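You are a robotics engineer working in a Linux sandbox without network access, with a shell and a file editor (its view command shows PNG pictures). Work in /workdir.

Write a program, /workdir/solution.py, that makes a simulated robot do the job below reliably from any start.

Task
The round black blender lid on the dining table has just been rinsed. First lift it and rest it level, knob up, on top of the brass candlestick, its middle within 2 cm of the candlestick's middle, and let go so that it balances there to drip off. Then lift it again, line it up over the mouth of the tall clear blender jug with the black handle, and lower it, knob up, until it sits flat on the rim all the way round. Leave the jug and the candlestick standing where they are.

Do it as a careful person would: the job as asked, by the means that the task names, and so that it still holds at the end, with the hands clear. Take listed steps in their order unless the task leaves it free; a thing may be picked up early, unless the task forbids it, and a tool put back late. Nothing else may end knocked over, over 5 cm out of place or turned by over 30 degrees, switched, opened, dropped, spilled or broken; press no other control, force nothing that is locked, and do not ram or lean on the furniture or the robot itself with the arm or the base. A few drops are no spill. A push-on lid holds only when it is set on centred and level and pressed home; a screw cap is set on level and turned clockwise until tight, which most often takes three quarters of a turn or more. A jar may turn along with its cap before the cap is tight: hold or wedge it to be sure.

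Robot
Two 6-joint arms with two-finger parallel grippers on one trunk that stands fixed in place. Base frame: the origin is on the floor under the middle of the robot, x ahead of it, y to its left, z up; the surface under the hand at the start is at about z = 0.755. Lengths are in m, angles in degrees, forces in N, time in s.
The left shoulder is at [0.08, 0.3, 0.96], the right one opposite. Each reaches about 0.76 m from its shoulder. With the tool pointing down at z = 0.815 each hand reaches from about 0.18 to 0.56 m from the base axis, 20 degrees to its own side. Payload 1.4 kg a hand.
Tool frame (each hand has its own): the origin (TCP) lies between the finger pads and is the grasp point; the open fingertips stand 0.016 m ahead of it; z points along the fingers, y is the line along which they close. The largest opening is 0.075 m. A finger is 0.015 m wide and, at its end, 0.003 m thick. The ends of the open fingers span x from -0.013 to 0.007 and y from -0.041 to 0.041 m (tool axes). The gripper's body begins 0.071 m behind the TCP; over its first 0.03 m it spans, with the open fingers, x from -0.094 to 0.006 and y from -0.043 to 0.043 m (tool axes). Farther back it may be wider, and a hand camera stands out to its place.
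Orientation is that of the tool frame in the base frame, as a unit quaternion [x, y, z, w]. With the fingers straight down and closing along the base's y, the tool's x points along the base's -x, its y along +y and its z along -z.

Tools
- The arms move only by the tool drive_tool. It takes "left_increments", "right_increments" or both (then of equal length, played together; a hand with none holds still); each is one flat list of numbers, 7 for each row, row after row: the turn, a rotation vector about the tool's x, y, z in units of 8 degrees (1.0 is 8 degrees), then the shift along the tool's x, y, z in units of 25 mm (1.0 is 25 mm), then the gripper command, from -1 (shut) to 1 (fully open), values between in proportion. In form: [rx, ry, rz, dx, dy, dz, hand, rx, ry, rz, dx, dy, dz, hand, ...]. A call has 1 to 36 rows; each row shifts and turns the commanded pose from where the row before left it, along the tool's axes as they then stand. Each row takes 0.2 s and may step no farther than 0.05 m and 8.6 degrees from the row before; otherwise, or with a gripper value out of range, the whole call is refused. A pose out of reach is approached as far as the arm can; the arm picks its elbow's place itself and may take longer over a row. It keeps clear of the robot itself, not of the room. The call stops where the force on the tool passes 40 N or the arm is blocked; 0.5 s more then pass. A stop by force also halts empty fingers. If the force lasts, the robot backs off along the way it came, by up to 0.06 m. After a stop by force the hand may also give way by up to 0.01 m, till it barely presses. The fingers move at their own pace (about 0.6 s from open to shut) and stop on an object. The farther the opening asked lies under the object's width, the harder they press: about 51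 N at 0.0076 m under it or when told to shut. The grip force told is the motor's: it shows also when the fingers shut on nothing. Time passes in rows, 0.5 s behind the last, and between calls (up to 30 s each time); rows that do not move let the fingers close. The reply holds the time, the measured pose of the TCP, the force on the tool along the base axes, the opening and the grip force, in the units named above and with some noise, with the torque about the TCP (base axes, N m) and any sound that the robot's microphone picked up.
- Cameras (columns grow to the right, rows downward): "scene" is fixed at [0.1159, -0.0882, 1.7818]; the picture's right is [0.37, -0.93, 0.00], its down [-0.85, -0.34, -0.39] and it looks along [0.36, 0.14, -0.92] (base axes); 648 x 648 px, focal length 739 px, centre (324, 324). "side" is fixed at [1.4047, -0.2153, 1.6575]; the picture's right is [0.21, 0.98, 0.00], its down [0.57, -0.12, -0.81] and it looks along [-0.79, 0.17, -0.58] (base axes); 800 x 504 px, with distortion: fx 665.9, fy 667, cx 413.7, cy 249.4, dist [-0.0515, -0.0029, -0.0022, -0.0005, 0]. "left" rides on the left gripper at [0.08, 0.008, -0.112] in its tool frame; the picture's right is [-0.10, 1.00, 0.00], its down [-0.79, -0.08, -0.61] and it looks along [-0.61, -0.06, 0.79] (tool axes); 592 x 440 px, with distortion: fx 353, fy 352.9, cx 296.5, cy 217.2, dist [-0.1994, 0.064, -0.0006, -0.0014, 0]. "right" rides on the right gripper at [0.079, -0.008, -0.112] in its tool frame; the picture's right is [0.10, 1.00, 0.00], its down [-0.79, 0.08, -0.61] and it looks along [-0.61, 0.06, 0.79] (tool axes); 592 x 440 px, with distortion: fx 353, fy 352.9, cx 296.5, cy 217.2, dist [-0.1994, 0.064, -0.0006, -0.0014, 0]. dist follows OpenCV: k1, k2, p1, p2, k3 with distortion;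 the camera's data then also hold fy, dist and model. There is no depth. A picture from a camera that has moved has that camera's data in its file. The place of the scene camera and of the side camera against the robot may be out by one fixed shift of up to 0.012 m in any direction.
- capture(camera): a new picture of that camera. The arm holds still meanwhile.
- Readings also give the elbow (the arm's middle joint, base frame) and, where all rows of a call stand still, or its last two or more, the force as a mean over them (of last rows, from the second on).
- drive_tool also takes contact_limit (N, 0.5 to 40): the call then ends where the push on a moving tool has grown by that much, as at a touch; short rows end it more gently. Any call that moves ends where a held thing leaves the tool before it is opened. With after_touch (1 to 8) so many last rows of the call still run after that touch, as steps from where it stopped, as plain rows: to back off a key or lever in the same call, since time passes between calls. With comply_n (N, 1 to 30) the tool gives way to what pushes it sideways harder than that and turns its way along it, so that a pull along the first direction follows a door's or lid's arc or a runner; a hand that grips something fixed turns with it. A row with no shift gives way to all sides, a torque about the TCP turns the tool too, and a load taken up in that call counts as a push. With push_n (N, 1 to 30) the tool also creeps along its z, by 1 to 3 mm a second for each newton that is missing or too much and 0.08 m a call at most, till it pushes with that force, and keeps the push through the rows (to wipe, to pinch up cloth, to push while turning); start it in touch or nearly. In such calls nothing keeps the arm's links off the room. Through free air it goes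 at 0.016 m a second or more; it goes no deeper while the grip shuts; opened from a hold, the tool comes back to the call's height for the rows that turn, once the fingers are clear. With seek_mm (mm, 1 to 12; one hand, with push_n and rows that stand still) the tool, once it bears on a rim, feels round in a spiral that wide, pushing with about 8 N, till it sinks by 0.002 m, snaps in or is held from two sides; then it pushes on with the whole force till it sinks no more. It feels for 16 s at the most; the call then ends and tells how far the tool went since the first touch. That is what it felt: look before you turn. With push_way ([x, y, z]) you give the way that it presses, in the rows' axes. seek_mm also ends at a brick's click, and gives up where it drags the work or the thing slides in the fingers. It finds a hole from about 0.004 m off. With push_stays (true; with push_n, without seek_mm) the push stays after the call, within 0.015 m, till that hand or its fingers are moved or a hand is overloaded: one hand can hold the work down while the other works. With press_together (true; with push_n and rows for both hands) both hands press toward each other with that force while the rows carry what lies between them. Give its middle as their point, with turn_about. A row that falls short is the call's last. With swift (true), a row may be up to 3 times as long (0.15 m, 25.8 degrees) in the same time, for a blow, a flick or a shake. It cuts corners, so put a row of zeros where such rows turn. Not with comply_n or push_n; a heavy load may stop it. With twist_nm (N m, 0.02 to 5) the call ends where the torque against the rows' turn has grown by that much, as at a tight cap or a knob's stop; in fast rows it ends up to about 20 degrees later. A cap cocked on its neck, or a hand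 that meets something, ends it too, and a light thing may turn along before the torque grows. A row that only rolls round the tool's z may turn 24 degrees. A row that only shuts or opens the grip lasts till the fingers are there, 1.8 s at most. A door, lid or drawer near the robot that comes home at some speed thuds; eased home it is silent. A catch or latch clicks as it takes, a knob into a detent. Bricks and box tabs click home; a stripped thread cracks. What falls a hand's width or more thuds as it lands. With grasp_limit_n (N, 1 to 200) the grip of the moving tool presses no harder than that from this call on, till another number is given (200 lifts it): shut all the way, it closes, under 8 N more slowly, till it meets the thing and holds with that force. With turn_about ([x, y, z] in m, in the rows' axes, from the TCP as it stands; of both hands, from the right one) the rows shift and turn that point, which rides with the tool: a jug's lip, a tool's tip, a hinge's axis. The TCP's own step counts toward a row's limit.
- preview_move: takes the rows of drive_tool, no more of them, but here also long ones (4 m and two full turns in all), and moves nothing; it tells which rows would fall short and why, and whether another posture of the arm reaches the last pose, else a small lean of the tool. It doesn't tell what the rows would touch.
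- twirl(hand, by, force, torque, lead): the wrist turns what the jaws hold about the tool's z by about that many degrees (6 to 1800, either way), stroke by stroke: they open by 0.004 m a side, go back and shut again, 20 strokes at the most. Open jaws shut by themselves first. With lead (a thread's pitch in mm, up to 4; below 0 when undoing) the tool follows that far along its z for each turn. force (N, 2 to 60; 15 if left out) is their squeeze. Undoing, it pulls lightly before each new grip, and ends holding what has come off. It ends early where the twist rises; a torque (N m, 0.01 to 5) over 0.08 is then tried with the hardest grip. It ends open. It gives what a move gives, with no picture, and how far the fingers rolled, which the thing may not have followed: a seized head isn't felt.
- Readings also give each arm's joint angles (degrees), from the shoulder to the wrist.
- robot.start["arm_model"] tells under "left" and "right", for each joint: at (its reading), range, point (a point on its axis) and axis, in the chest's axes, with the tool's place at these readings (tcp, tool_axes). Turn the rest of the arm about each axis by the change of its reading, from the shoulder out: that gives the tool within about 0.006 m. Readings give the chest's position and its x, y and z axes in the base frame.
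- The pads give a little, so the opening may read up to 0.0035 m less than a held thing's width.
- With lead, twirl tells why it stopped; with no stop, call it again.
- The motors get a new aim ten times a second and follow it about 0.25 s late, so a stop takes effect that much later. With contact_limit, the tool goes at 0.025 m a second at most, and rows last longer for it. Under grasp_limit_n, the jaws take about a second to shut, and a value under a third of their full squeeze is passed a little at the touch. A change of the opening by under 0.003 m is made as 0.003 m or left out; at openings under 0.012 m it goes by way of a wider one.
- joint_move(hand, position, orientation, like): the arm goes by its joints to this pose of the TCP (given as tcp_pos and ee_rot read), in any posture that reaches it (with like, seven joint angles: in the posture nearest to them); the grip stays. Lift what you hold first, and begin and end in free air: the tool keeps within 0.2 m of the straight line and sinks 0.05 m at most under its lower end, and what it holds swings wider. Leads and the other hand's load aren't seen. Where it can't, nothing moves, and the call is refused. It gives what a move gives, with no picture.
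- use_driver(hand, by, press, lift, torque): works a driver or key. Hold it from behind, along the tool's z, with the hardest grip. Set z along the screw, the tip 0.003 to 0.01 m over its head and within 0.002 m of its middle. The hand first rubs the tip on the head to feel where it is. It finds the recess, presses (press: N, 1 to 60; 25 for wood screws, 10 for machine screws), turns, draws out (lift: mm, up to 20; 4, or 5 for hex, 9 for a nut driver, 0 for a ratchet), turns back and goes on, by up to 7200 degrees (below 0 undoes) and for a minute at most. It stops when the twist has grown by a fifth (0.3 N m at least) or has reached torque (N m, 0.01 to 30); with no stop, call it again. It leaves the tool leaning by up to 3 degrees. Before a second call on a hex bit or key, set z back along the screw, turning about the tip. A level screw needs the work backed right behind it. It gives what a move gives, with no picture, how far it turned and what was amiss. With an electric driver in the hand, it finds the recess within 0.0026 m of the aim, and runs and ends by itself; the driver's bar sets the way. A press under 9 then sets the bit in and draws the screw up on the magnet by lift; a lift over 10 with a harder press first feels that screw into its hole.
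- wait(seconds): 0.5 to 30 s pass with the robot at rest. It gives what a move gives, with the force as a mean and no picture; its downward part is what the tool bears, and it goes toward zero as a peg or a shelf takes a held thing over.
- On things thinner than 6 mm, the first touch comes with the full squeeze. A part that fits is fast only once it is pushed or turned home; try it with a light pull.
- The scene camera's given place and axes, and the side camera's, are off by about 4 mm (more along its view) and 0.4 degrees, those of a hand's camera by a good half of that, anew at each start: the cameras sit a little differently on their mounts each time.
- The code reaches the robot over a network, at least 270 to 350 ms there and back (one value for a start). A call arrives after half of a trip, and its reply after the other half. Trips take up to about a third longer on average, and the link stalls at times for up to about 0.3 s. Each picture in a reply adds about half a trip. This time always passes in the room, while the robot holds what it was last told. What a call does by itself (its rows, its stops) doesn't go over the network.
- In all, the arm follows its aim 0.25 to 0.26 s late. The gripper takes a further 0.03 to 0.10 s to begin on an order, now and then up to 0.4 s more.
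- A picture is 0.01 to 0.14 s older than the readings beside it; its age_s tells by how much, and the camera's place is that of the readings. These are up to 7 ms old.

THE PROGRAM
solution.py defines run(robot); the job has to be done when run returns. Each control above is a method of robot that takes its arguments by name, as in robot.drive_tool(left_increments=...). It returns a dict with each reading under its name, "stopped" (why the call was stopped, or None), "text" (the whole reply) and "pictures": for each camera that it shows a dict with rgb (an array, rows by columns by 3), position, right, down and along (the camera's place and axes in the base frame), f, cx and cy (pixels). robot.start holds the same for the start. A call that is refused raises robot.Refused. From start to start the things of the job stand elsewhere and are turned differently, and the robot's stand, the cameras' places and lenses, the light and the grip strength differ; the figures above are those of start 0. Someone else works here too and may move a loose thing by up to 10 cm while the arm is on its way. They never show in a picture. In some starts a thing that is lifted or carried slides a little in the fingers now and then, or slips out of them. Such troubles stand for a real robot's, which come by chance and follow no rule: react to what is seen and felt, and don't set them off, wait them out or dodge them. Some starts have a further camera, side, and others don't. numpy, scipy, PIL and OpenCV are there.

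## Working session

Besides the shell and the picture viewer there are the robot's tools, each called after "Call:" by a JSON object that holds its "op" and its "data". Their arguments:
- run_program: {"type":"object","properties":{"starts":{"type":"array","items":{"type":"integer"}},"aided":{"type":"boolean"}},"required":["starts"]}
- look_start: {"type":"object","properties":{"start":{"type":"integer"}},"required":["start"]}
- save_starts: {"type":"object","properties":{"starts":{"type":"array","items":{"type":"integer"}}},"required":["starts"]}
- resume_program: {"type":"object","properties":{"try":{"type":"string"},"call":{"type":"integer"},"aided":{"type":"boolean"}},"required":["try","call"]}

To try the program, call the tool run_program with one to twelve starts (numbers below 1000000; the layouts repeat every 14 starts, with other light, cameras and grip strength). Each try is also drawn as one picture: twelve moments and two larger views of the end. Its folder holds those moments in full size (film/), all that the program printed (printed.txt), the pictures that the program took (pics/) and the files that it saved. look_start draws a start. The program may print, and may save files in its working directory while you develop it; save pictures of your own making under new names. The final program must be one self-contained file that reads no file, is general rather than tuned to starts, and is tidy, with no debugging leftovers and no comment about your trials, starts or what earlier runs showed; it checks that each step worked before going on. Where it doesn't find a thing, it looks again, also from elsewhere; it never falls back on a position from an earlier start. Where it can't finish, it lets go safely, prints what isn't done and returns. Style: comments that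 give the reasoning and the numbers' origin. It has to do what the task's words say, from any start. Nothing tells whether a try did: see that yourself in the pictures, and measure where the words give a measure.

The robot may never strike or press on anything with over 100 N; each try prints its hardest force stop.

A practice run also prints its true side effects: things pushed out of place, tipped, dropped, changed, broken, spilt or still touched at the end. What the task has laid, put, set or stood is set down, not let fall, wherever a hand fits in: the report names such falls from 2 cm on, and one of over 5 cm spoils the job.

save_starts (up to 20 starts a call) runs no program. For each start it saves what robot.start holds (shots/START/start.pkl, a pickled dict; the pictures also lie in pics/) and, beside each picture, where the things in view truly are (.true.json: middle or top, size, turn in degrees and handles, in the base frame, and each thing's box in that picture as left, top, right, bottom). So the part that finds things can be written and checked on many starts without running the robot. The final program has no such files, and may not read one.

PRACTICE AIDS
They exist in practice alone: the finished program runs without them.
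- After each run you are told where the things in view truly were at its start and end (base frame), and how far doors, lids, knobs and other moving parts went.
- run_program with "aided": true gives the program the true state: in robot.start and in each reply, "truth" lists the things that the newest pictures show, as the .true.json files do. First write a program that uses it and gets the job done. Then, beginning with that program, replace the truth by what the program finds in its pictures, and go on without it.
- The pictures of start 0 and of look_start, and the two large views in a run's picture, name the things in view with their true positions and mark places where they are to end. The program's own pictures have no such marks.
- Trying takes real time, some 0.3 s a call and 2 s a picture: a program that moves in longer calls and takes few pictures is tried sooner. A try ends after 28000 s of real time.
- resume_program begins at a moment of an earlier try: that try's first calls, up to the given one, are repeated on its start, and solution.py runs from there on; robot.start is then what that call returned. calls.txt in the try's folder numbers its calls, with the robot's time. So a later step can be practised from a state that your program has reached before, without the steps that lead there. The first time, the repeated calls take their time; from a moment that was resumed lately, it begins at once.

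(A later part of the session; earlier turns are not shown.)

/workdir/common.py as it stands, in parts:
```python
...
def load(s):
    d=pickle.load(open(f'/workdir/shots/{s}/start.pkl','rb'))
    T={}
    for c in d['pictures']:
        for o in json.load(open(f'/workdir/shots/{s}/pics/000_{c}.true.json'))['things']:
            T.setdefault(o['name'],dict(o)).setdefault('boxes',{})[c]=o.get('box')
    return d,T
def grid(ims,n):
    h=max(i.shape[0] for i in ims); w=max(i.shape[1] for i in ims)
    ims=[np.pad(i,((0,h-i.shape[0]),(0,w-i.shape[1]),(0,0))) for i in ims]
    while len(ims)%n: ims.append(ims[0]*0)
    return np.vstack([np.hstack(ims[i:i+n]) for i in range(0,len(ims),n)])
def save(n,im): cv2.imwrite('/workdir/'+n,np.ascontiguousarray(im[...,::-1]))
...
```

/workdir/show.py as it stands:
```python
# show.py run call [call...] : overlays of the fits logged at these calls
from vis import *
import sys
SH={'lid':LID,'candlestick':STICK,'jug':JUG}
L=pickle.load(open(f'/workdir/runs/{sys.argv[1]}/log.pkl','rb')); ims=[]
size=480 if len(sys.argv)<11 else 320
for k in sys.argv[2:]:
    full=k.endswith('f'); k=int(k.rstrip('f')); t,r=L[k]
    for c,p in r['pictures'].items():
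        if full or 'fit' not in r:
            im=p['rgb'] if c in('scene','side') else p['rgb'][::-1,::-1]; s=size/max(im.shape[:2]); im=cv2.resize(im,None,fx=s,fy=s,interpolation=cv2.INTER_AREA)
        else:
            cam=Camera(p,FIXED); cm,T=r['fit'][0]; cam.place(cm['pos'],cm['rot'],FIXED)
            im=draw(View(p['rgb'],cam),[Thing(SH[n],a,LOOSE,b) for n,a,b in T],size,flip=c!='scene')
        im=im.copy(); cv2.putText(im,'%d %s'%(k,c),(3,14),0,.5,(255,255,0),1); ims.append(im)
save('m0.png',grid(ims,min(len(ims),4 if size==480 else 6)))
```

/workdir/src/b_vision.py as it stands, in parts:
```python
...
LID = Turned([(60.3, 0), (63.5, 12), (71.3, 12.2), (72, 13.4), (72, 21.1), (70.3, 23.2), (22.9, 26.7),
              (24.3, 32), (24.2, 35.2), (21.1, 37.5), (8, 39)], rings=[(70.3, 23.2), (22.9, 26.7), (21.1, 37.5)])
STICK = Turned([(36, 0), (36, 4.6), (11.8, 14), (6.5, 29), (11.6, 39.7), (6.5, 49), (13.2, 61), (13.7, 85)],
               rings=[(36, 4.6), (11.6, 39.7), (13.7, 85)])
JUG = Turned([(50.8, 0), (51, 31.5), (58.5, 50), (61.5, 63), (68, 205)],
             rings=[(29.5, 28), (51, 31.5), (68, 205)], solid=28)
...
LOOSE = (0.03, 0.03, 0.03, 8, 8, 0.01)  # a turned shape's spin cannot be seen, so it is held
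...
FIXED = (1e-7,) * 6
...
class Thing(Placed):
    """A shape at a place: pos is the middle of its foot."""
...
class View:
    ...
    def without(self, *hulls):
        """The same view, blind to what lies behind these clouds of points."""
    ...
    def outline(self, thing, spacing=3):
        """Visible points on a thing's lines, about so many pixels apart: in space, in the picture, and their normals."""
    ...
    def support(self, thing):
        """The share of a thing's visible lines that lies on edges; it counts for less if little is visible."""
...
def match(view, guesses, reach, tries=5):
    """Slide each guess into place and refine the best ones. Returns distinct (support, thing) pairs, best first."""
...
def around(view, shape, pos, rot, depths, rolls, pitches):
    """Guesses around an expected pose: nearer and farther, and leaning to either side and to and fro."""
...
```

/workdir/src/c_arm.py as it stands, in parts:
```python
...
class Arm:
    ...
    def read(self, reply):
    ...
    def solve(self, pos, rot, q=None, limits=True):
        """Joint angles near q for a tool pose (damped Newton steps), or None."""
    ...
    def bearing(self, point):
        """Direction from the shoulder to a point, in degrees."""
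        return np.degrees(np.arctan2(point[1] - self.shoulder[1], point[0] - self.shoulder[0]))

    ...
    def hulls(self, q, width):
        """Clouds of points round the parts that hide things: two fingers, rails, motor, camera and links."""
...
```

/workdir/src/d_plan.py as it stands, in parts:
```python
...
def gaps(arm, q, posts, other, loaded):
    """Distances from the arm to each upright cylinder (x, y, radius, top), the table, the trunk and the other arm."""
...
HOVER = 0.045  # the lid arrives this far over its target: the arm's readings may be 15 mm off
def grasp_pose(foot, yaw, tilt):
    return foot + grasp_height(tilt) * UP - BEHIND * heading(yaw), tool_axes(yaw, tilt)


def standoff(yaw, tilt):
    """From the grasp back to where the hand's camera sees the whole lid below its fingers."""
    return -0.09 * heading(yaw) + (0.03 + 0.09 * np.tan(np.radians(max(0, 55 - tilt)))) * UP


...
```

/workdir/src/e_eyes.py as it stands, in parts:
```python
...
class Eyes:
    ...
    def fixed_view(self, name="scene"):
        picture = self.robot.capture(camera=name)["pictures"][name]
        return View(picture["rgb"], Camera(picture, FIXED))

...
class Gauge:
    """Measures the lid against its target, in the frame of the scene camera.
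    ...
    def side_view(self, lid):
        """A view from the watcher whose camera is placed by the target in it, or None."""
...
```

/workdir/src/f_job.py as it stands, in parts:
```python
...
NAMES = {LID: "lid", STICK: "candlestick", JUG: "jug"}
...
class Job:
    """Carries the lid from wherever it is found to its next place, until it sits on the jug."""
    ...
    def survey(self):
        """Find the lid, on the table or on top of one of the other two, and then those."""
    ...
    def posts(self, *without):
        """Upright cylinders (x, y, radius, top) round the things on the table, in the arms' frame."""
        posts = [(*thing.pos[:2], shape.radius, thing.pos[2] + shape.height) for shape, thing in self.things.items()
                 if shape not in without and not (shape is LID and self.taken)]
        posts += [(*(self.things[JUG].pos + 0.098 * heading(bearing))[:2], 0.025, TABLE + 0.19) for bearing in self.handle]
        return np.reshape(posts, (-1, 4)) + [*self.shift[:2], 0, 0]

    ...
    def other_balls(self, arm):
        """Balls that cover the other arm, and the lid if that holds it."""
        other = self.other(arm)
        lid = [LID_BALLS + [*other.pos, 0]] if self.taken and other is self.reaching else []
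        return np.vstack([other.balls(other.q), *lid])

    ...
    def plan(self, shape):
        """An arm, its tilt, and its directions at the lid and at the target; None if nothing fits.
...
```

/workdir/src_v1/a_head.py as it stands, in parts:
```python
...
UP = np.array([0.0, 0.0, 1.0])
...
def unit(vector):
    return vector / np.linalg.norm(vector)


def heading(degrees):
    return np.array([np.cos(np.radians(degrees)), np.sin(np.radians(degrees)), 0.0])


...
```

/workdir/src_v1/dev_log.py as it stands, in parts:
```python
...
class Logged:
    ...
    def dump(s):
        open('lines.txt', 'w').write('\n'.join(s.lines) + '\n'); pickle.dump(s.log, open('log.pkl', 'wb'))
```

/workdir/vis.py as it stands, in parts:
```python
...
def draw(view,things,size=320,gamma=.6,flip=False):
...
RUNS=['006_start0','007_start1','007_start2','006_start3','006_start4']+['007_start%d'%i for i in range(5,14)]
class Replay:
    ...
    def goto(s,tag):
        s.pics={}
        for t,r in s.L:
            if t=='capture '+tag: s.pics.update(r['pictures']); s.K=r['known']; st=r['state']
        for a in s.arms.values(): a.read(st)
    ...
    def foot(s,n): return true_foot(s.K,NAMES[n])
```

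```bash
cd /workdir && cat runs/008_start1/lines.txt; cat runs/008_start3/lines.txt
```

```text
1 3s   travel right err [-1.6, -0.6, -0.4] [-0.0, 0.2, -0.1] F [2.0, 0.3, 1.1]
2 7s   travel left err [-0.3, -0.6, -0.9] [0.1, 0.1, -0.1] F [3.2, 0.3, 2.1]
3 7s note lid 0.53 [0.466, -0.174, 0.755] err [7.0, -3.2, 0.5] 
3 7s note candlestick 0.68 [0.386, 0.238, 0.755] err [7.0, 4.5, 0.0] 
3 7s note jug 0.52 [0.52, 0.134, 0.755] err [7.5, 2.3, 0.0] [84]
3 7s SURVEY under None
3 7s PLAN candlestick ('left', 41, -49, -41, 0, -30)
4 14s   travel left err [0.2, 0.3, 0.3] [-0.1, -0.1, 0.2] F [-6.1, 7.3, 0.0]
6 14s own left 0.55 tcp [-83.4, 0.5, 102.0] th 44.1 roll 1.8 dev [-14.1, 11.7, -9.2] w 0.075 true [0.459, -0.171, 0.755] 0
7 19s   step left err [0.3, -0.2, 2.7] [-0.1, -0.3, 0.1] F [-8.6, 9.8, 0.5]
8 19s own left 0.14 tcp [-20.9, -20.1, 86.5] th 60.2 roll 10.2 dev [-3.3, 10.2, -14.2] w 0.075 true [0.474, -0.115, 0.755] 0
8 19s SETBACK the lid is not where it was seen
9 22s   step left err [-0.1, 0.6, -8.0] [0.3, 0.9, -0.2] F [-0.2, -0.7, -2.0]
10 23s LET GO
11 29s   travel left err [-1.1, 1.5, -0.5] [0.2, -0.1, -0.1] F [-1.6, -2.5, -2.5]
12 29s note lid 0.48 [0.479, -0.117, 0.755] err [4.9, -2.0, 0.5] 
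12 29s note candlestick 0.68 [0.386, 0.238, 0.755] err [7.0, 4.5, 0.0] 
12 29s note jug 0.52 [0.519, 0.134, 0.755] err [7.1, 1.7, 0.0] [84]
12 29s SURVEY under None
12 29s PLAN candlestick ('left', 38, -45, -26, 0, -15)
13 37s   travel left err [-0.5, -0.4, 3.6] [-0.3, -0.1, 0.4] F [-2.7, 4.5, 0.1]
15 37s own left 0.51 tcp [-86.0, 0.2, 109.6] th 41.2 roll 1.4 dev [-13.3, 8.9, -8.2] w 0.075 true [0.474, -0.115, 0.755] 0
16 42s   step left err [-1.0, -2.5, 0.8] [-0.2, -0.5, -0.1] F [-1.0, 0.5, -0.2]
17 42s own left 0.57 tcp [-7.5, -8.5, 74.6] th 41.8 roll 0.5 dev [5.6, 2.3, 0.1] w 0.075 true [0.474, -0.115, 0.755] 0
18 44s   step left err [0.6, 0.2, -0.5] [0.2, -0.1, -0.2] F [-8.3, 7.0, 1.2]
19 44s own left 0.57 tcp [-5.5, -0.1, 74.0] th 41.7 roll 0.1 dev [0.4, 0.9, -0.4] w 0.075 true [0.474, -0.115, 0.755] 0
20 46s   step left err [0.2, 0.6, 1.0] [0.3, 0.3, 0.0] F [0.0, -2.1, 0.9]
21 46s own left 0.57 tcp [-5.8, 1.0, 55.3] th 41.2 roll 0.1 dev [-0.7, -0.1, -0.1] w 0.075 true [0.474, -0.115, 0.755] 0
22 48s   step left err [-0.6, -2.0, 0.5] [-0.2, 0.2, -0.1] F [0.3, 0.0, 3.0]
23 48s own left 0.52 tcp [-5.0, 0.1, 44.3] th 41.3 roll -0.1 dev [-1.2, -1.6, 0.4] w 0.075 true [0.474, -0.115, 0.755] 0
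25 54s   step left err [-4.7, 4.1, -15.3] [1.1, 1.3, -0.1] F [0.7, 1.3, -1.9]
26 54s own left 0.56 tcp [-6.5, -0.2, 41.6] th 41.1 roll -0.2 dev [0.6, 0.0, -0.7] w 0.0493 true [0.469, -0.111, 0.779] 2
26 54s PICKED shift [-3.0, 8.8, -3.8]
27 60s   travel left err [0.7, 0.8, 4.3] [-0.1, -0.4, 0.3] F [-3.0, -1.6, -1.1]
28 60s own left 0.52 tcp [-6.6, -0.2, 41.5] th 41.3 roll -0.2 dev [-0.0, 0.1, 0.2] w 0.0493 true [0.383, 0.248, 0.889] 1
29 67s WATCH right [0.303, 0.114, 0.941] [59.0]
31 67s gauge 0.53 0.48 [0.97] new 0.59 est [3.7, 12.0, 51.4] t0.6 [-0.3, -0.6] dev [3.7, 12.0, 6.4] | err [-1.3, -2.0, 1.9] t 1
32 72s   step left err [0.4, 0.1, 0.5] [-0.3, 0.1, -0.2] F [0.9, 1.2, 1.3]
34 72s gauge 0.55 0.51 [0.93]  est [0.3, 0.1, 32.6] t0.1 [-0.1, -0.1] dev [-0.1, -0.0, 0.7] | err [-1.7, -2.9, 2.1] t 0
35 76s   step left err [0.1, -0.6, 0.2] [0.0, 0.0, 0.0] F [0.2, 1.1, 0.9]
37 76s gauge 0.58 0.49 []  est [-0.4, -1.0, 13.2] t0.0 [-0.0, -0.0] dev [-0.5, -0.4, 0.5] | err [-1.4, -3.0, 2.7] t 0
38 79s   step left err [-0.6, -0.1, -0.1] [0.1, 0.1, 0.2] F [1.2, -0.3, 1.1]
40 79s gauge 0.59 0.50 []  est [-0.7, -1.0, 8.2] t0.1 [-0.0, -0.0] dev [-0.1, -0.9, 0.2] | err [-1.7, -3.0, 3.7] t 0
41 82s   step left err [4.9, -1.0, 4.7] [-0.3, -1.3, 0.0] F [-0.7, -0.5, 3.7]
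43 82s gauge 0.55 0.49 []  est [6.1, -1.8, 3.3] t1.3 [-1.3, 0.1] dev [1.2, -0.8, 0.6] | err [-0.9, -2.8, 2.8] t 1
45 88s   step left err [3.9, -0.8, 2.4] [0.0, -1.4, 0.1] F [0.2, -0.7, -2.7]
46 90s LET GO
48 90s gauge 0.65 0.52 [0.96]  est [5.6, -0.0, 3.5] t0.1 [0.0, -0.0] dev [5.6, -0.0, 3.5] | err [-1.4, -1.0, 4.0] t 0
49 98s   travel right err [-1.1, 0.7, -1.9] [0.1, 0.4, -0.0] F [-0.2, 2.2, 0.2]
50 102s   travel left err [-0.8, -1.7, 0.1] [-0.7, 0.4, -0.3] F [-2.3, -2.0, -3.2]
51 102s note lid 0.50 [0.394, 0.242, 0.84] err [7.6, 7.3, 0.5] 
51 102s note jug 0.52 [0.52, 0.134, 0.755] err [7.5, 2.3, 0.0] [84]
51 102s SURVEY under candlestick
51 102s PLAN jug ('left', 38, -23, -19, -14, 1)
52 107s   travel left err [-0.6, 1.4, -0.4] [0.1, -0.3, 0.2] F [0.9, 2.3, 3.4]
54 107s own left 0.53 tcp [-98.3, 22.5, 100.8] th 40.0 roll 2.7 dev [-11.6, -22.6, -1.1] w 0.075 true [0.386, 0.235, 0.84] 0
55 112s   step left err [-0.3, 0.1, -1.1] [0.2, 0.2, -0.3] F [-4.4, 1.5, -1.0]
56 112s own left 0.51 tcp [-7.7, -4.6, 73.9] th 40.5 roll -0.2 dev [2.2, 4.4, -1.1] w 0.075 true [0.386, 0.235, 0.84] 0
57 115s   step left err [-0.5, -0.9, 0.8] [-0.2, -0.1, 0.2] F [-0.2, -0.1, 2.7]
58 115s own left 0.45 tcp [-5.8, -2.5, 55.4] th 40.8 roll -0.0 dev [0.1, 1.5, -0.5] w 0.075 true [0.386, 0.235, 0.84] 0
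59 117s   step left err [0.2, 0.1, -0.8] [-0.2, -0.1, 0.2] F [0.1, -1.6, 1.9]
60 117s own left 0.50 tcp [-5.9, -0.0, 43.9] th 40.6 roll -0.1 dev [0.2, 0.1, -0.5] w 0.075 true [0.386, 0.235, 0.84] 0
62 122s   step left err [-2.8, 0.5, -4.1] [0.1, 0.7, -0.0] F [1.5, -0.1, -3.4]
63 122s own left 0.50 tcp [-6.6, -0.2, 41.6] th 40.3 roll -0.0 dev [0.1, -0.1, 0.0] w 0.0491 true [0.383, 0.236, 0.876] 1
63 122s PICKED shift [-6.7, -5.7, -4.8]
64 127s   travel left err [-1.2, -0.3, -0.4] [-0.1, 0.3, 0.3] F [0.8, 1.3, 0.1]
65 127s own left 0.56 tcp [-6.5, -0.1, 41.5] th 39.9 roll -0.0 dev [0.2, -0.2, 0.2] w 0.0491 true [0.511, 0.124, 1.005] 1
66 134s WATCH right [0.422, -0.056, 1.015] [63.0]
68 134s gauge 0.48 0.47 [0.84] new 0.54 est [-0.2, -9.1, 43.9] t2.0 [1.2, 1.6] dev [-0.2, -9.1, -1.1] | err [0.1, -1.0, -1.6] t 1
69 139s   step left err [0.2, -0.9, -3.6] [-0.3, 0.5, -0.1] F [5.3, -3.3, 1.6]
71 139s gauge 0.51 0.52 [0.72]  est [-2.6, -4.0, 22.1] t1.0 [-0.0, -1.0] dev [-2.8, -3.1, 1.7] | err [-0.3, -0.9, 0.6] t 1
72 142s   step left err [-0.2, -0.7, -0.3] [0.4, -0.1, 0.0] F [6.7, -3.4, 1.1]
74 142s gauge 0.54 0.48 [0.98]  est [0.6, 0.4, 7.7] t1.2 [-0.2, -1.1] dev [0.8, 1.0, -0.0] | err [-0.1, -0.6, 0.2] t 1
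75 146s   step left err [0.2, 0.8, 1.4] [0.0, 0.1, -0.0] F [3.6, -1.7, 0.7]
77 146s gauge 0.44 0.46 []  est [0.8, 1.9, -6.2] t2.3 [-0.8, -2.2] dev [0.6, 1.2, -0.3] | err [1.1, -0.0, 0.3] t 1
78 148s   step left err [1.1, 0.6, 2.7] [-0.0, -0.3, -0.0] F [5.3, -2.0, 1.4]
80 148s gauge 0.56 0.48 []  est [0.6, -0.0, -10.2] t1.2 [-0.4, -1.1] dev [-0.5, -0.6, 1.1] | err [-0.1, -1.0, 1.3] t 1
82 155s   step left err [2.8, -1.8, 6.3] [-0.4, -1.2, -0.1] F [-3.9, 2.2, -4.3]
83 157s LET GO
85 157s gauge 0.62 0.49 [0.82]  est [1.9, 2.4, -11.4] t0.9 [0.4, -0.8] dev [1.9, 2.4, 0.6] | err [1.2, 1.5, 1.1] t 0
86 165s   travel right err [-0.3, 0.7, -1.0] [0.2, 0.5, -0.0] F [-2.8, 2.9, -3.3]
87 169s   travel left err [-2.0, -0.4, -1.4] [-0.1, 0.3, -0.1] F [-0.7, -0.3, 0.9]
88 169s note lid 0.49 [0.52, 0.136, 0.948] err [6.8, 3.2, 0.5] 
88 169s note candlestick 0.69 [0.386, 0.238, 0.755] err [7.0, 4.5, 0.0] 
88 169s SURVEY under jug
1 3s   travel right err [0.3, 0.0, -0.5] [-0.2, 0.0, -0.1] F [2.3, -0.3, 1.2]
2 7s   travel left err [-0.3, 0.8, -0.5] [-0.2, 0.1, 0.0] F [2.5, 0.0, 0.8]
3 7s note lid 0.52 [0.449, -0.224, 0.755] err [-17.7, -1.6, 0.5] 
3 7s note candlestick 0.71 [0.416, 0.057, 0.755] err [-16.9, 2.9, -0.0] 
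3 7s note jug 0.55 [0.67, -0.0, 0.755] err [-16.5, 1.8, 0.0] [92, 96]
3 7s SURVEY under None
3 7s PLAN candlestick ('right', 38, 11, 45, 0, 0)
4 12s   travel right err [-4.4, -1.4, -4.6] [0.1, 1.2, -0.1] F [-1.6, -1.6, 1.0]
6 12s own right 0.58 tcp [-113.4, 4.7, 100.7] th 38.4 roll -3.1 dev [9.8, 2.6, -6.5] w 0.075 true [0.467, -0.222, 0.755] 0
7 17s   step right err [5.2, 2.0, 6.0] [-0.4, -1.1, 0.1] F [-6.2, -0.5, -0.2]
8 17s own right 0.56 tcp [-3.7, -0.9, 79.9] th 39.8 roll -1.3 dev [1.7, 3.6, 0.7] w 0.075 true [0.467, -0.222, 0.755] 0
9 19s   step right err [-0.9, -1.4, -0.9] [0.1, 0.1, -0.1] F [-1.3, -0.3, 1.9]
10 19s own right 0.51 tcp [-5.9, -1.4, 53.1] th 39.3 roll 0.7 dev [-0.8, -0.6, 0.4] w 0.075 true [0.467, -0.222, 0.755] 0
11 21s   step right err [-0.4, 0.1, -0.0] [0.1, 0.1, -0.1] F [-1.1, 0.1, 1.7]
12 21s own right 0.52 tcp [-6.6, -1.0, 44.0] th 39.3 roll 0.6 dev [-0.0, 1.2, 0.3] w 0.075 true [0.467, -0.222, 0.755] 0
14 26s   step right err [-3.6, -0.2, -6.7] [-0.2, 1.3, 0.0] F [-0.6, -0.9, -3.6]
15 26s own right 0.55 tcp [-6.9, -0.1, 44.0] th 39.4 roll 0.4 dev [0.2, -0.6, -0.4] w 0.0496 true [0.463, -0.223, 0.788] 1
15 26s PICKED shift [15.0, 0.7, -2.4]
16 31s   travel right err [0.7, -0.9, 4.2] [0.6, -0.2, 0.0] F [-6.7, -6.3, -3.1]
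17 31s own right 0.58 tcp [-7.1, -0.0, 44.3] th 39.1 roll 0.3 dev [0.2, 0.3, -0.2] w 0.0496 true [0.435, 0.063, 0.888] 0
18 37s WATCH left [0.314, 0.166, 0.936] [-43.0]
20 37s gauge 0.54 0.46 [0.66] new 0.63 est [0.7, 12.4, 51.2] t0.3 [-0.3, 0.2] dev [0.7, 12.4, 6.2] | err [-1.3, 3.4, 3.7] t 0
21 42s   step right err [-1.9, -0.0, -6.2] [-0.6, 0.8, -0.2] F [6.3, 5.5, -1.8]
23 42s gauge 0.43 0.48 [0.77]  est [-4.2, 0.1, 23.7] t1.1 [0.5, 1.0] dev [-2.3, 0.2, -1.3] | err [-1.2, 3.1, 3.2] t 1
24 45s   step right err [1.5, 0.5, 7.9] [0.3, -0.9, 0.2] F [-0.5, -0.4, 2.0]
26 45s gauge 0.46 0.45 [0.69]  est [1.8, 0.6, 16.2] t0.8 [-0.7, -0.4] dev [0.3, 0.1, 0.3] | err [-1.2, 3.6, 3.7] t 1
27 48s   step right err [-1.6, 0.4, -1.3] [-0.1, 0.2, 0.2] F [1.5, 0.1, 0.6]
29 48s gauge 0.44 0.46 [0.63]  est [0.1, -1.3, 7.3] t0.7 [-0.6, -0.2] dev [1.7, -1.7, 0.6] | err [-0.9, 3.7, 3.8] t 1
30 51s   step right err [3.4, 1.5, 5.7] [1.0, -1.1, -0.0] F [0.8, 0.5, 3.0]
32 51s gauge 0.42 0.44 []  est [4.0, 2.2, 4.0] t1.9 [-1.7, -0.9] dev [0.6, 0.7, 0.3] | err [-1.0, 3.2, 3.5] t 2
34 57s   step right err [3.0, 1.1, -0.3] [0.6, -0.7, -0.2] F [-3.5, -0.6, -1.5]
35 59s LET GO
37 59s gauge 0.46 0.55 []  est [4.0, 1.2, 5.0] t0.5 [-0.1, 0.4] dev [4.0, 1.2, 5.0] | err [-2.0, 2.2, 5.5] t 0
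38 66s   travel right err [-0.3, 1.1, -1.2] [0.0, 0.1, -0.0] F [-2.4, 4.6, -3.8]
39 71s   travel left err [0.4, 0.2, 2.1] [0.4, -0.3, -0.5] F [1.2, -1.2, -1.7]
40 71s note lid 0.54 [0.423, 0.058, 0.84] err [-16.3, 4.9, 0.5] 
40 71s note jug 0.55 [0.67, -0.0, 0.755] err [-16.5, 1.8, 0.0] [92, 96]
40 71s SURVEY under candlestick
40 71s PLAN jug ('left', 74, -48, -26, -14, 1)
41 80s   travel left err [-1.1, 0.8, -0.4] [-0.2, 0.6, 0.3] F [-0.7, 0.7, 1.5]
43 80s own left 0.59 tcp [-108.1, 9.3, 58.2] th 73.6 roll -1.5 dev [1.5, -13.5, 10.1] w 0.075 true [0.439, 0.053, 0.84] 0
44 85s   step left err [1.1, -1.6, 1.6] [-0.4, -0.4, -0.6] F [-3.0, 1.5, 0.9]
45 85s own left 0.45 tcp [0.9, -2.1, 69.9] th 71.1 roll -0.0 dev [0.6, 2.2, 0.5] w 0.075 true [0.439, 0.053, 0.84] 0
46 87s   step left err [-0.3, -1.7, -1.2] [0.2, 0.1, 0.4] F [-0.4, -1.2, 1.8]
47 87s own left 0.59 tcp [-5.1, -2.1, 49.4] th 72.8 roll 0.2 dev [-0.6, 1.5, -1.6] w 0.075 true [0.439, 0.053, 0.84] 0
48 90s   step left err [-0.8, 1.0, -0.0] [-0.1, 0.1, 0.1] F [0.4, -2.1, 1.4]
49 90s own left 0.67 tcp [-3.9, -1.0, 38.6] th 72.0 roll -0.3 dev [-0.9, 2.9, 0.3] w 0.075 true [0.439, 0.053, 0.84] 0
51 95s   step left err [-3.1, 2.8, -7.7] [0.9, 1.3, 0.0] F [1.4, -2.0, -4.8]
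52 95s own left 0.77 tcp [-4.3, -0.6, 39.0] th 72.4 roll 0.0 dev [0.1, -0.0, 0.1] w 0.0502 true [0.434, 0.056, 0.872] 2
52 95s PICKED shift [12.8, -4.8, 7.1]
53 100s   travel left err [-1.2, 1.4, 3.6] [-0.3, -0.3, -0.2] F [-12.7, 6.0, -5.2]
54 100s own left 0.75 tcp [-5.8, -0.0, 39.2] th 72.9 roll 0.3 dev [0.7, -1.2, -0.2] w 0.0502 true [0.686, -0.002, 1.006] 1
55 107s WATCH right [0.565, -0.179, 1.018] [55.0]
57 107s gauge 0.42 0.55 [0.76] new 0.52 est [3.1, 0.9, 46.7] t1.8 [-1.7, 0.6] dev [3.1, 0.9, 1.7] | err [3.4, 2.0, 0.2] t 1
58 111s   step left err [0.6, -0.8, -1.1] [-0.0, -0.0, 0.3] F [-10.5, 6.1, -1.8]
60 111s gauge 0.54 0.56 [0.71]  est [-2.5, -0.9, 26.9] t1.0 [0.8, -0.6] dev [-3.1, -0.2, 1.4] | err [-0.2, 1.1, 2.4] t 2
61 114s   step left err [0.4, 0.8, -0.3] [0.0, 0.2, 0.0] F [0.1, -0.7, 1.5]
63 114s gauge 0.53 0.57 [0.79]  est [-1.4, -1.9, 8.8] t1.2 [1.0, -0.6] dev [-1.8, -2.6, 1.0] | err [-1.2, 1.1, 3.3] t 2
64 117s   step left err [-0.1, -2.0, -7.7] [0.3, 0.7, -0.1] F [5.1, -2.2, -0.9]
66 117s gauge 0.51 0.58 [0.74]  est [-0.7, -1.8, -1.2] t0.9 [0.5, -0.7] dev [-0.7, 0.2, -1.5] | err [-0.5, 1.2, 3.3] t 2
67 121s   step left err [-1.3, -0.3, -4.9] [0.2, 0.4, -0.0] F [1.2, -1.3, -2.8]
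69 121s gauge 0.52 0.58 [0.91]  est [-1.7, -0.8, 3.3] t1.3 [1.0, -0.7] dev [-0.3, -0.5, 0.2] | err [-1.4, 1.2, 2.8] t 2
70 124s   step left err [0.5, 1.0, 1.7] [-0.1, 0.0, 0.1] F [8.1, -3.6, 0.0]
72 124s gauge 0.52 0.59 [0.75]  est [0.3, 0.9, 9.5] t0.1 [0.1, 0.1] dev [-0.2, -0.1, -0.1] | err [-0.5, 0.9, 3.0] t 1
73 127s   step left err [1.0, 0.1, 3.5] [-0.3, -0.6, 0.0] F [3.8, -1.8, 1.8]
75 127s gauge 0.50 0.58 [0.51]  est [1.7, 0.9, -0.3] t0.9 [-0.8, 0.3] dev [0.7, 0.8, 1.6] | err [-0.1, 0.9, 3.2] t 0
76 130s   step left err [0.9, -1.2, 6.0] [-0.3, -0.8, -0.3] F [3.8, -3.1, 0.8]
78 130s gauge 0.56 0.56 [0.93]  est [2.3, -0.0, -8.3] t1.4 [-1.1, 0.8] dev [1.4, 1.1, -0.2] | err [-0.4, -0.0, 3.2] t 1
80 136s   step left err [2.2, -1.2, 12.5] [-1.1, -2.2, -0.0] F [2.3, -1.0, -2.1]
81 138s LET GO
83 138s gauge 0.61 0.59 [0.95]  est [0.8, 0.5, -6.7] t0.9 [-0.8, 0.4] dev [0.8, 0.5, 5.3] | err [-1.9, 0.6, 5.8] t 0
84 145s   travel right err [1.2, 0.5, 0.4] [0.1, -0.1, 0.1] F [2.6, -0.4, 1.1]
85 151s   travel left err [-0.9, -0.7, 1.9] [0.1, -0.1, -0.3] F [-0.9, -1.7, -1.8]
86 151s note lid 0.49 [0.674, 0.001, 0.948] err [-14.9, 3.3, 0.5] 
86 151s note candlestick 0.72 [0.416, 0.057, 0.755] err [-16.9, 2.9, -0.0] 
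86 151s SURVEY under jug
```

```bash
cd /workdir && export OMP_NUM_THREADS=1 && python show.py 008_start3 17f 54f 52f 15f && cp m0.png m1.png && python show.py 008_start1 28f 65f 66f 67f && python - <<'E'
import cv2,numpy as np
a=cv2.imread('m1.png');b=cv2.imread('m0.png')
w=max(a.shape[1],b.shape[1])
p=lambda x:np.pad(x,((0,0),(0,w-x.shape[1]),(0,0)))
cv2.imwrite('m0.png',np.vstack([p(a),p(b)]))
E
```

```text
(no output)
```

View /workdir/m0.png

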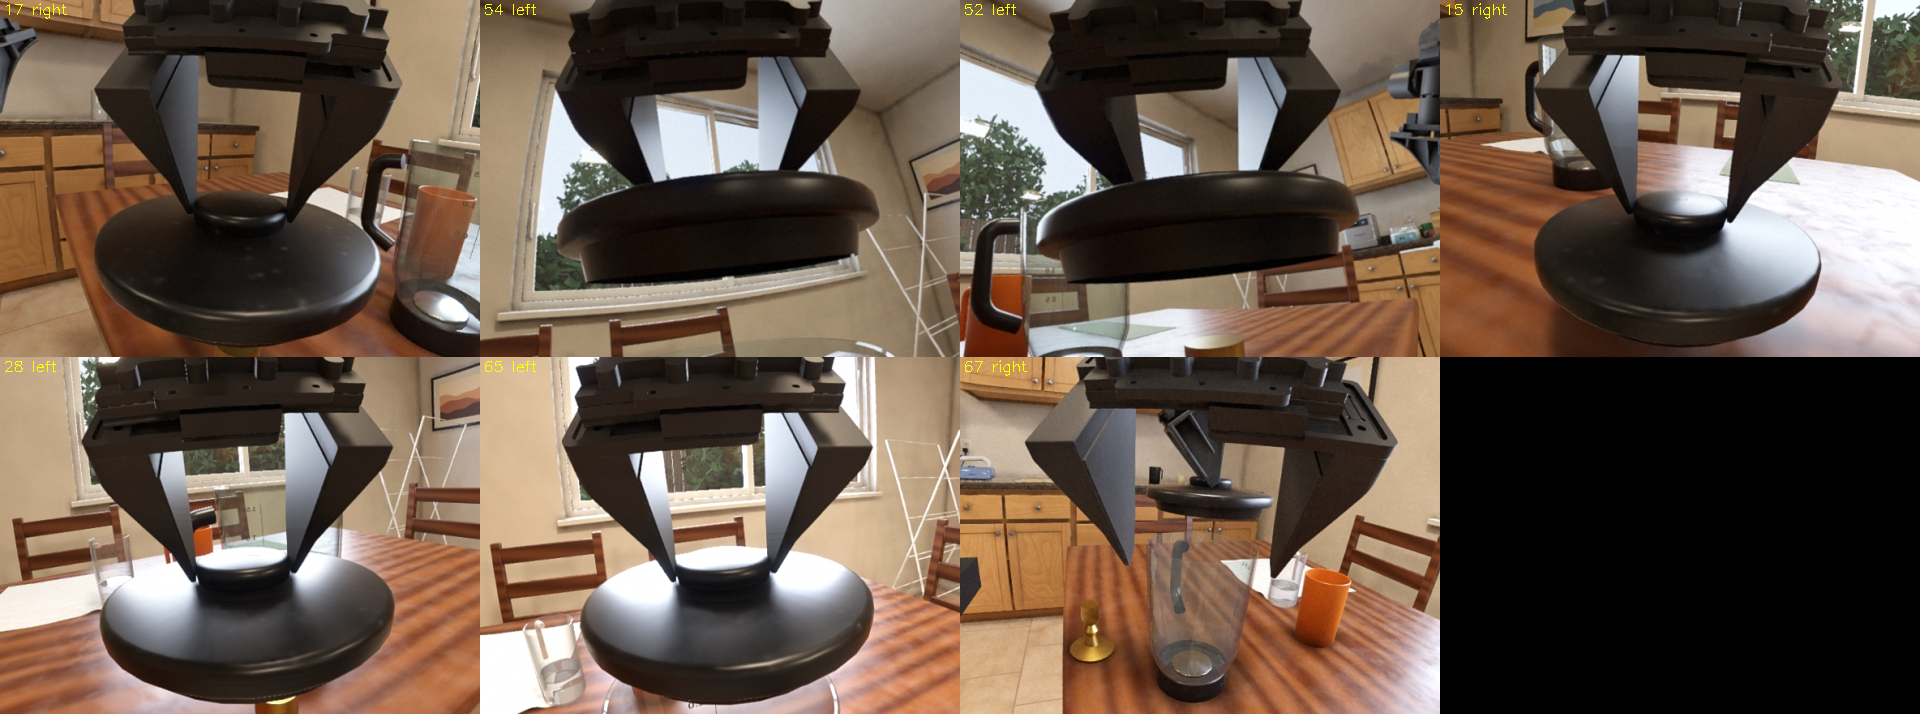

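```bash
cd /workdir && cat t20.py t21.py t18.py
```

```text
import sys; exec(open('/workdir/build_src.py').read()) if False else None
from vis import *
N2=NAMES; exec(open('/workdir/src/f_job.py').read()); JN=NAMES; NAMES=N2
for run in RUNS:
    R=Replay(run); J=Job(R); R.arms={a.hand:a for a in J.arms}; R.goto('survey'); t0=time.time()
    J.survey(); t1=time.time(); p=J.plan(STICK); t2=time.time()
    R.goto('after stick'); J.survey(); u=J.under; q=J.plan(JUG); t3=time.time()
    R.goto('after jug'); J.survey()
    f=lambda r:r and (r[0].hand,r[1],round(r[2]),round(r[3]))
    print(run,f(p),f(q),JN.get(u),JN.get(J.under),list(map(int,J.handle)),'%.1f %.1f %.1f'%(t1-t0,t2-t1,t3-t2))
from vis import *
ims=[]
for run,k in (('008_start2',20),('008_start1',31),('008_start1',68),('008_start3',None),('008_start3',-1),('007_start13',None),('006_start0',None),('007_start8',-1)):
    R=Replay(run); ks=[i for i,(t,r) in enumerate(R.L) if 'scene' in r['pictures'] and ('fit' in r or 'hover' in t)]
    k=ks[0] if k is None else ks[-2 if len(ks)>2 else -1] if k==-1 else k
    r=R.L[k][1]; p=r['pictures']['scene']; cam=Camera(p,FIXED)
    for a in R.arms.values(): a.read(r['state'])
    lid=true_foot(r['known'],NAMES['lid']); a=min(R.arms.values(),key=lambda a:np.linalg.norm(a.pos-lid))
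    sh=r['fit'][0][1][0][1]-lid if 'fit' in r else np.zeros(3)
    u=cam.pixels(lid); s=2; M=np.array([[s,0,240-s*u[0]],[0,s,240-s*u[1]]]); im=cv2.warpAffine(p['rgb'],M,(480,480),flags=cv2.INTER_CUBIC)
    for h in a.hulls(a.q,a.width):
        c=cam.pixels(h+sh)@M[:,:2].T+M[:,2]; cv2.polylines(im,[cv2.convexHull(c.astype(np.int32))],True,(0,255,255),1)
    ims.append(im)
print((a.chain(a.q)[0]-a.pos)@a.rot*1000)
save('m0.png',grid(ims,4))
from vis import *
import sys,vis
rng=np.random.default_rng(1)
name=sys.argv[1]; SH={'stick':STICK,'jug':JUG}[name]; E=[]; ims=[]; mode=sys.argv[3]
for run in RUNS:
    R=Replay(run); w=R.arms['left' if name=='stick' else 'right']
    R.goto('survey'); sv=R.eyes.fixed_view(); T=find_standing(sv,SH,[R.foot(name)],.03)
    if mode=='C': T.place(T.pos,T.rot,(.03,.03,.008,.4,.4,.01)); adjust([(sv,T)])
    G=Gauge(R.eyes,w,T); out=[]
    for stage in('hover','low','left'):
        R.goto(name+' '+stage); t0=time.time(); d=R.foot('lid')-R.foot(name)
        lid=G.measure(Thing(LID,T.pos+d+rng.normal(0,.008 if stage=='hover' else .002,3),LOOSE),.03 if stage=='hover' else .012)
        sup,alt,side,above=G.last
        if lid is None: out.append('NONE %s'%np.array(sup)); continue
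        e=(T.rot.T@(lid.pos-T.pos)-d)*1000; ray=unit((T.pos-side.camera.pos)*[1,1,0]); e=np.array([e@ray,e@np.cross(UP,ray),e[2]]); E.append(e)
        out.append("%.2f %.2f %s %s t%.1f/%d"%(*sup,np.array(alt),e.round(1),lid.tilt(),R.K[NAMES['lid']]['tilt']))
        if stage=='hover': ims+=[draw(side,[T,lid],256,flip=True),draw(above,[lid],256)]
    print(run[9:].ljust(2),' | '.join(out),'%.1fs'%(time.time()-t0))
E=np.array(E); print(np.median(E,0),E.std(0))
save('m%s.png'%sys.argv[2],grid(ims,8))
```

```bash
cd /workdir && export OMP_NUM_THREADS=1 && cat > t22.py <<'E'
from vis import *
N2=NAMES; exec(open('/workdir/src/f_job.py').read()); JN=NAMES; NAMES=N2
def yaws(arm, foot, tilt, margin, posts, other):
    for swing in (-45,-30,-15,0,15,30,45):
        yaw = arm.bearing(foot) + swing
        pos, rot = grasp_pose(foot, yaw, tilt)
        farther = margin * heading(arm.bearing(foot))
        for offset in (farther + HOVER * UP, farther, -farther, standoff(yaw, tilt)):
            q = arm.solve(pos + offset, rot)
            if q is None: break
            *beside, table, trunk, other_arm = gaps(arm, q, posts, other, False)
            if min(table, trunk) < 0.02 or min(*beside, other_arm) < 0.01: break
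        else: yield swing,yaw
for run in RUNS:
    R=Replay(run); J=Job(R); R.arms={a.hand:a for a in J.arms}; R.goto('survey'); J.survey(); V=J.eyes.fixed_view()
    print(run,V.camera.pos)
    for sh,tag in((STICK,'after stick'),(JUG,None)):
        arm,tilt,ty,ly=J.plan(sh); top=J.things[sh].pos+sh.height*UP; lid=Thing(LID,top,LOOSE); n=len(V.outline(lid)[0]); o=[]
        for sw,y in yaws(arm,top,tilt,.02,J.posts(LID,sh),J.other_balls(arm)):
            q=arm.solve(*grasp_pose(top,y,tilt)); o.append('%d:%.2f'%(sw,len(V.without(*arm.hulls(q,.05)).outline(lid)[0])/n))
        print('   ',JN[sh][:3],arm.hand,tilt,round(ly-arm.bearing(top)),n,' '.join(o))
        if tag: R.goto(tag); J.survey()
E
python t22.py
```

```text
006_start0 [ 0.12 -0.09  1.78]
    can left 50 0 298 -45:0.59 -30:0.55 -15:0.48 0:0.42 15:0.35 30:0.30 45:0.18
    jug left 41 0 335 -30:0.51 -15:0.45 0:0.38 15:0.34 30:0.30
007_start1 [0.26 0.07 1.8 ]
    can left 41 -30 325 -45:0.46 -30:0.42 45:0.14
    jug left 38 0 361 -30:0.39 -15:0.34 0:0.30 15:0.26 30:0.19
007_start2 [ 0.28 -0.16  1.76]
    can right 38 0 303 -30:0.30 -15:0.27 0:0.24 15:0.26 30:0.14
    jug left 50 0 322 -15:0.53 0:0.44 15:0.38
006_start3 [0.3  0.07 1.78]
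    can right 38 0 326 -45:0.19 -30:0.28 -15:0.31 0:0.34 15:0.36 30:0.37 45:0.38
    jug left 71 0 353 -15:0.48 0:0.41 15:0.50
006_start4 [ 0.19 -0.06  2.09]
    can left 38 0 295 -45:0.45 -30:0.43 -15:0.40 0:0.38 15:0.37 30:0.29 45:0.25
    jug left 62 0 311 -15:0.50 0:0.41 15:0.38
007_start5 [ 0.21 -0.01  2.14]
    can right 38 0 284 -45:0.15 -30:0.17 -15:0.26 0:0.24 15:0.29 30:0.34 45:0.38
    jug left 62 0 306 -15:0.48 0:0.40 15:0.38
007_start6 [0.21 0.12 1.81]
    can right 38 0 349 -30:0.23 -15:0.27 0:0.31 15:0.35 30:0.39
    jug left 53 0 371 -15:0.30 0:0.21 15:0.24
007_start7 [0.34 0.   1.82]
    can right 38 0 322 -45:0.40 -30:0.40 -15:0.41 0:0.36 15:0.36 30:0.37 45:0.39
    jug left 44 0 360 -15:0.38 0:0.37 15:0.30
007_start8 [0.25 0.17 1.82]
    can right 38 0 348 -30:0.34 -15:0.36 0:0.39 15:0.39 30:0.41 45:0.43
    jug left 53 0 380 -15:0.27 0:0.24 15:0.19
007_start9 [ 0.52 -0.26  1.77]
    can right 44 0 286 -15:0.42 0:0.37 15:0.33
    jug left 56 0 302 -15:0.62 0:0.59 15:0.52
007_start10 [0.37 0.11 1.76]
    can left 50 0 260 -45:0.53 -30:0.50 -15:0.44 0:0.41 15:0.39 30:0.37 45:0.47
    jug left 62 0 292 -15:0.39 0:0.37 15:0.45
007_start11 [ 0.38 -0.24  1.79]
    can right 44 0 290 -15:0.37 0:0.32 15:0.27 30:0.19
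    jug left 38 0 311 -30:0.62 -15:0.58 0:0.52 15:0.46 30:0.40
007_start12 [0.77 0.14 1.76]
    can right 38 0 387 -45:0.66 -30:0.62 -15:0.59 0:0.59 15:0.57 30:0.52 45:0.47
    jug left 56 0 447 -15:0.71 0:0.72 15:0.72
007_start13 [ 0.16 -0.05  1.74]
    can right 50 0 324 -15:0.25 0:0.21 15:0.27
    jug left 47 0 336 -15:0.44 0:0.38 15:0.32
```

```bash
cd /workdir && export OMP_NUM_THREADS=1 && python - <<'E'
import json,glob
for f in sorted(glob.glob('shots/[0-3]/pics/*scene.true.json')+glob.glob('shots/[0-3]/*scene.true.json'))[:3]:
    d=json.load(open(f)); d=d if isinstance(d,list) else d.get('things',d)
    for o in d:
        if any(k in o['name'] for k in('blender','candle')): print(o)
E
```

```text
{'name': 'blender lid', 'centre': [0.513, -0.194, 0.774], 'size': [0.148, 0.144, 0.039], 'yaw': 35.0, 'tilt': 0, 'foot_top_z': [0.755, 0.794], 'handles': [[0.513, -0.194, 0.788]], 'box': [435, 345, 540, 446]}
{'name': 'brass candlestick', 'centre': [0.457, 0.251, 0.797], 'size': [0.072, 0.072, 0.085], 'yaw': -169.0, 'tilt': 0, 'foot_top_z': [0.755, 0.84], 'box': [165, 292, 214, 347]}
{'name': 'blender jug', 'centre': [0.55, 0.035, 0.858], 'size': [0.19, 0.136, 0.205], 'yaw': -66.0, 'tilt': 0, 'foot_top_z': [0.755, 0.96], 'handles': [[0.584, -0.041, 0.882]], 'box': [275, 209, 420, 354]}
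{'name': 'blender lid', 'centre': [0.459, -0.171, 0.774], 'size': [0.148, 0.144, 0.039], 'yaw': 3.0, 'tilt': 0, 'foot_top_z': [0.755, 0.794], 'handles': [[0.459, -0.171, 0.788]], 'box': [316, 110, 423, 217]}
{'name': 'brass candlestick', 'centre': [0.379, 0.234, 0.797], 'size': [0.072, 0.072, 0.085], 'yaw': -87.0, 'tilt': 0, 'foot_top_z': [0.755, 0.84], 'box': [145, 363, 198, 416]}
{'name': 'blender jug', 'centre': [0.514, 0.156, 0.858], 'size': [0.19, 0.136, 0.205], 'yaw': 86.0, 'tilt': 0, 'foot_top_z': [0.755, 0.96], 'handles': [[0.52, 0.239, 0.882]], 'box': [59, 178, 212, 310]}
{'name': 'blender lid', 'centre': [0.592, -0.093, 0.774], 'size': [0.148, 0.144, 0.039], 'yaw': 82.0, 'tilt': 0, 'foot_top_z': [0.755, 0.794], 'handles': [[0.592, -0.093, 0.788]], 'box': [417, 332, 519, 431]}
{'name': 'brass candlestick', 'centre': [0.419, 0.141, 0.797], 'size': [0.072, 0.072, 0.085], 'yaw': 63.0, 'tilt': 0, 'foot_top_z': [0.755, 0.84], 'box': [259, 296, 306, 346]}
{'name': 'blender jug', 'centre': [0.608, 0.132, 0.858], 'size': [0.19, 0.136, 0.205], 'yaw': 132.0, 'tilt': 0, 'foot_top_z': [0.755, 0.96], 'handles': [[0.552, 0.193, 0.882]], 'box': [329, 158, 472, 297]}
```

```bash
cd /workdir && export OMP_NUM_THREADS=1 && cat > t23.py <<'E'
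# residuals of the stick's profile with the camera fixed by lid (truth offset) + stick
from vis import *
from scipy.optimize import minimize
D=[]
for run in RUNS:
    R=Replay(run); w=R.arms['left']
    R.goto('survey'); T=Thing(STICK,R.foot('stick'),FIXED); G=Gauge(R.eyes,w,T)
    for stage in('hover','left'):
        R.goto('stick '+stage); G.station=None
        lid=Thing(LID,R.foot('lid'),LOOSE); v=G.side_view(lid)
        if v is None: print(run,stage,'none'); continue
        s,l=match(v,around(v,LID,lid.pos,lid.rot,(-.01,0,.01),(-3,0,3),(-2,2)),.02,8)[0]
        ray=unit(l.pos-v.camera.pos); e=l.pos-lid.pos
        print(run,stage,'%.2f %.2f'%(v.support(T),s),'dist %.3f'%np.linalg.norm(lid.pos-v.camera.pos),'depth %.1f'%(e@ray*1000),'z %.1f'%((e-ray*(e@ray))[2]*1000))
        if stage=='hover': D.append((v,T))
pickle.dump([(v.rgb,v.covered,v.camera.__dict__,T.pos) for v,T in D],open('stickviews.pkl','wb'))
save('m0.png',grid([draw(v,[T],380,flip=True) for v,T in D[:10]],5))
E
python t23.py
```

```text
006_start0 hover 0.64 0.44 dist 0.299 depth -6.5 z 1.4
006_start0 left 0.54 0.45 dist 0.311 depth -6.0 z 2.1
007_start1 hover 0.61 0.53 dist 0.312 depth -2.5 z 0.2
007_start1 left 0.52 0.54 dist 0.326 depth -5.7 z 0.0
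007_start2 hover 0.59 0.53 dist 0.305 depth -5.8 z 0.8
007_start2 left 0.49 0.50 dist 0.319 depth -6.2 z 1.1
006_start3 hover 0.62 0.47 dist 0.316 depth -6.5 z 1.3
006_start3 left 0.53 0.46 dist 0.326 depth -5.6 z 0.8
006_start4 hover 0.61 0.46 dist 0.311 depth -5.3 z 1.6
006_start4 left 0.51 0.47 dist 0.324 depth -5.0 z 1.3
007_start5 hover 0.61 0.44 dist 0.312 depth -4.9 z 1.7
007_start5 left 0.53 0.45 dist 0.319 depth -6.1 z 1.1
007_start6 hover 0.57 0.46 dist 0.297 depth -3.3 z 1.2
007_start6 left 0.50 0.45 dist 0.317 depth -5.4 z 2.0
007_start7 hover 0.62 0.51 dist 0.309 depth -4.4 z 0.6
007_start7 left 0.50 0.53 dist 0.319 depth -3.7 z 1.0
007_start8 hover 0.68 0.52 dist 0.308 depth -6.1 z 0.0
007_start8 left 0.57 0.56 dist 0.320 depth -4.8 z 0.2
007_start9 hover 0.68 0.49 dist 0.318 depth -4.7 z 1.0
007_start9 left 0.53 0.55 dist 0.322 depth -6.7 z 0.8
007_start10 hover 0.60 0.42 dist 0.311 depth -7.2 z 1.0
007_start10 left 0.50 0.49 dist 0.320 depth -6.2 z 1.6
007_start11 hover 0.53 0.45 dist 0.307 depth -0.9 z -0.4
007_start11 left 0.45 0.49 dist 0.316 depth -1.5 z 0.9
007_start12 hover 0.66 0.49 dist 0.305 depth -5.7 z 0.9
007_start12 left 0.54 0.47 dist 0.317 depth -6.2 z 1.6
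007_start13 hover 0.54 0.48 dist 0.297 depth -6.5 z 1.2
007_start13 left 0.48 0.45 dist 0.314 depth -6.5 z 1.1
```

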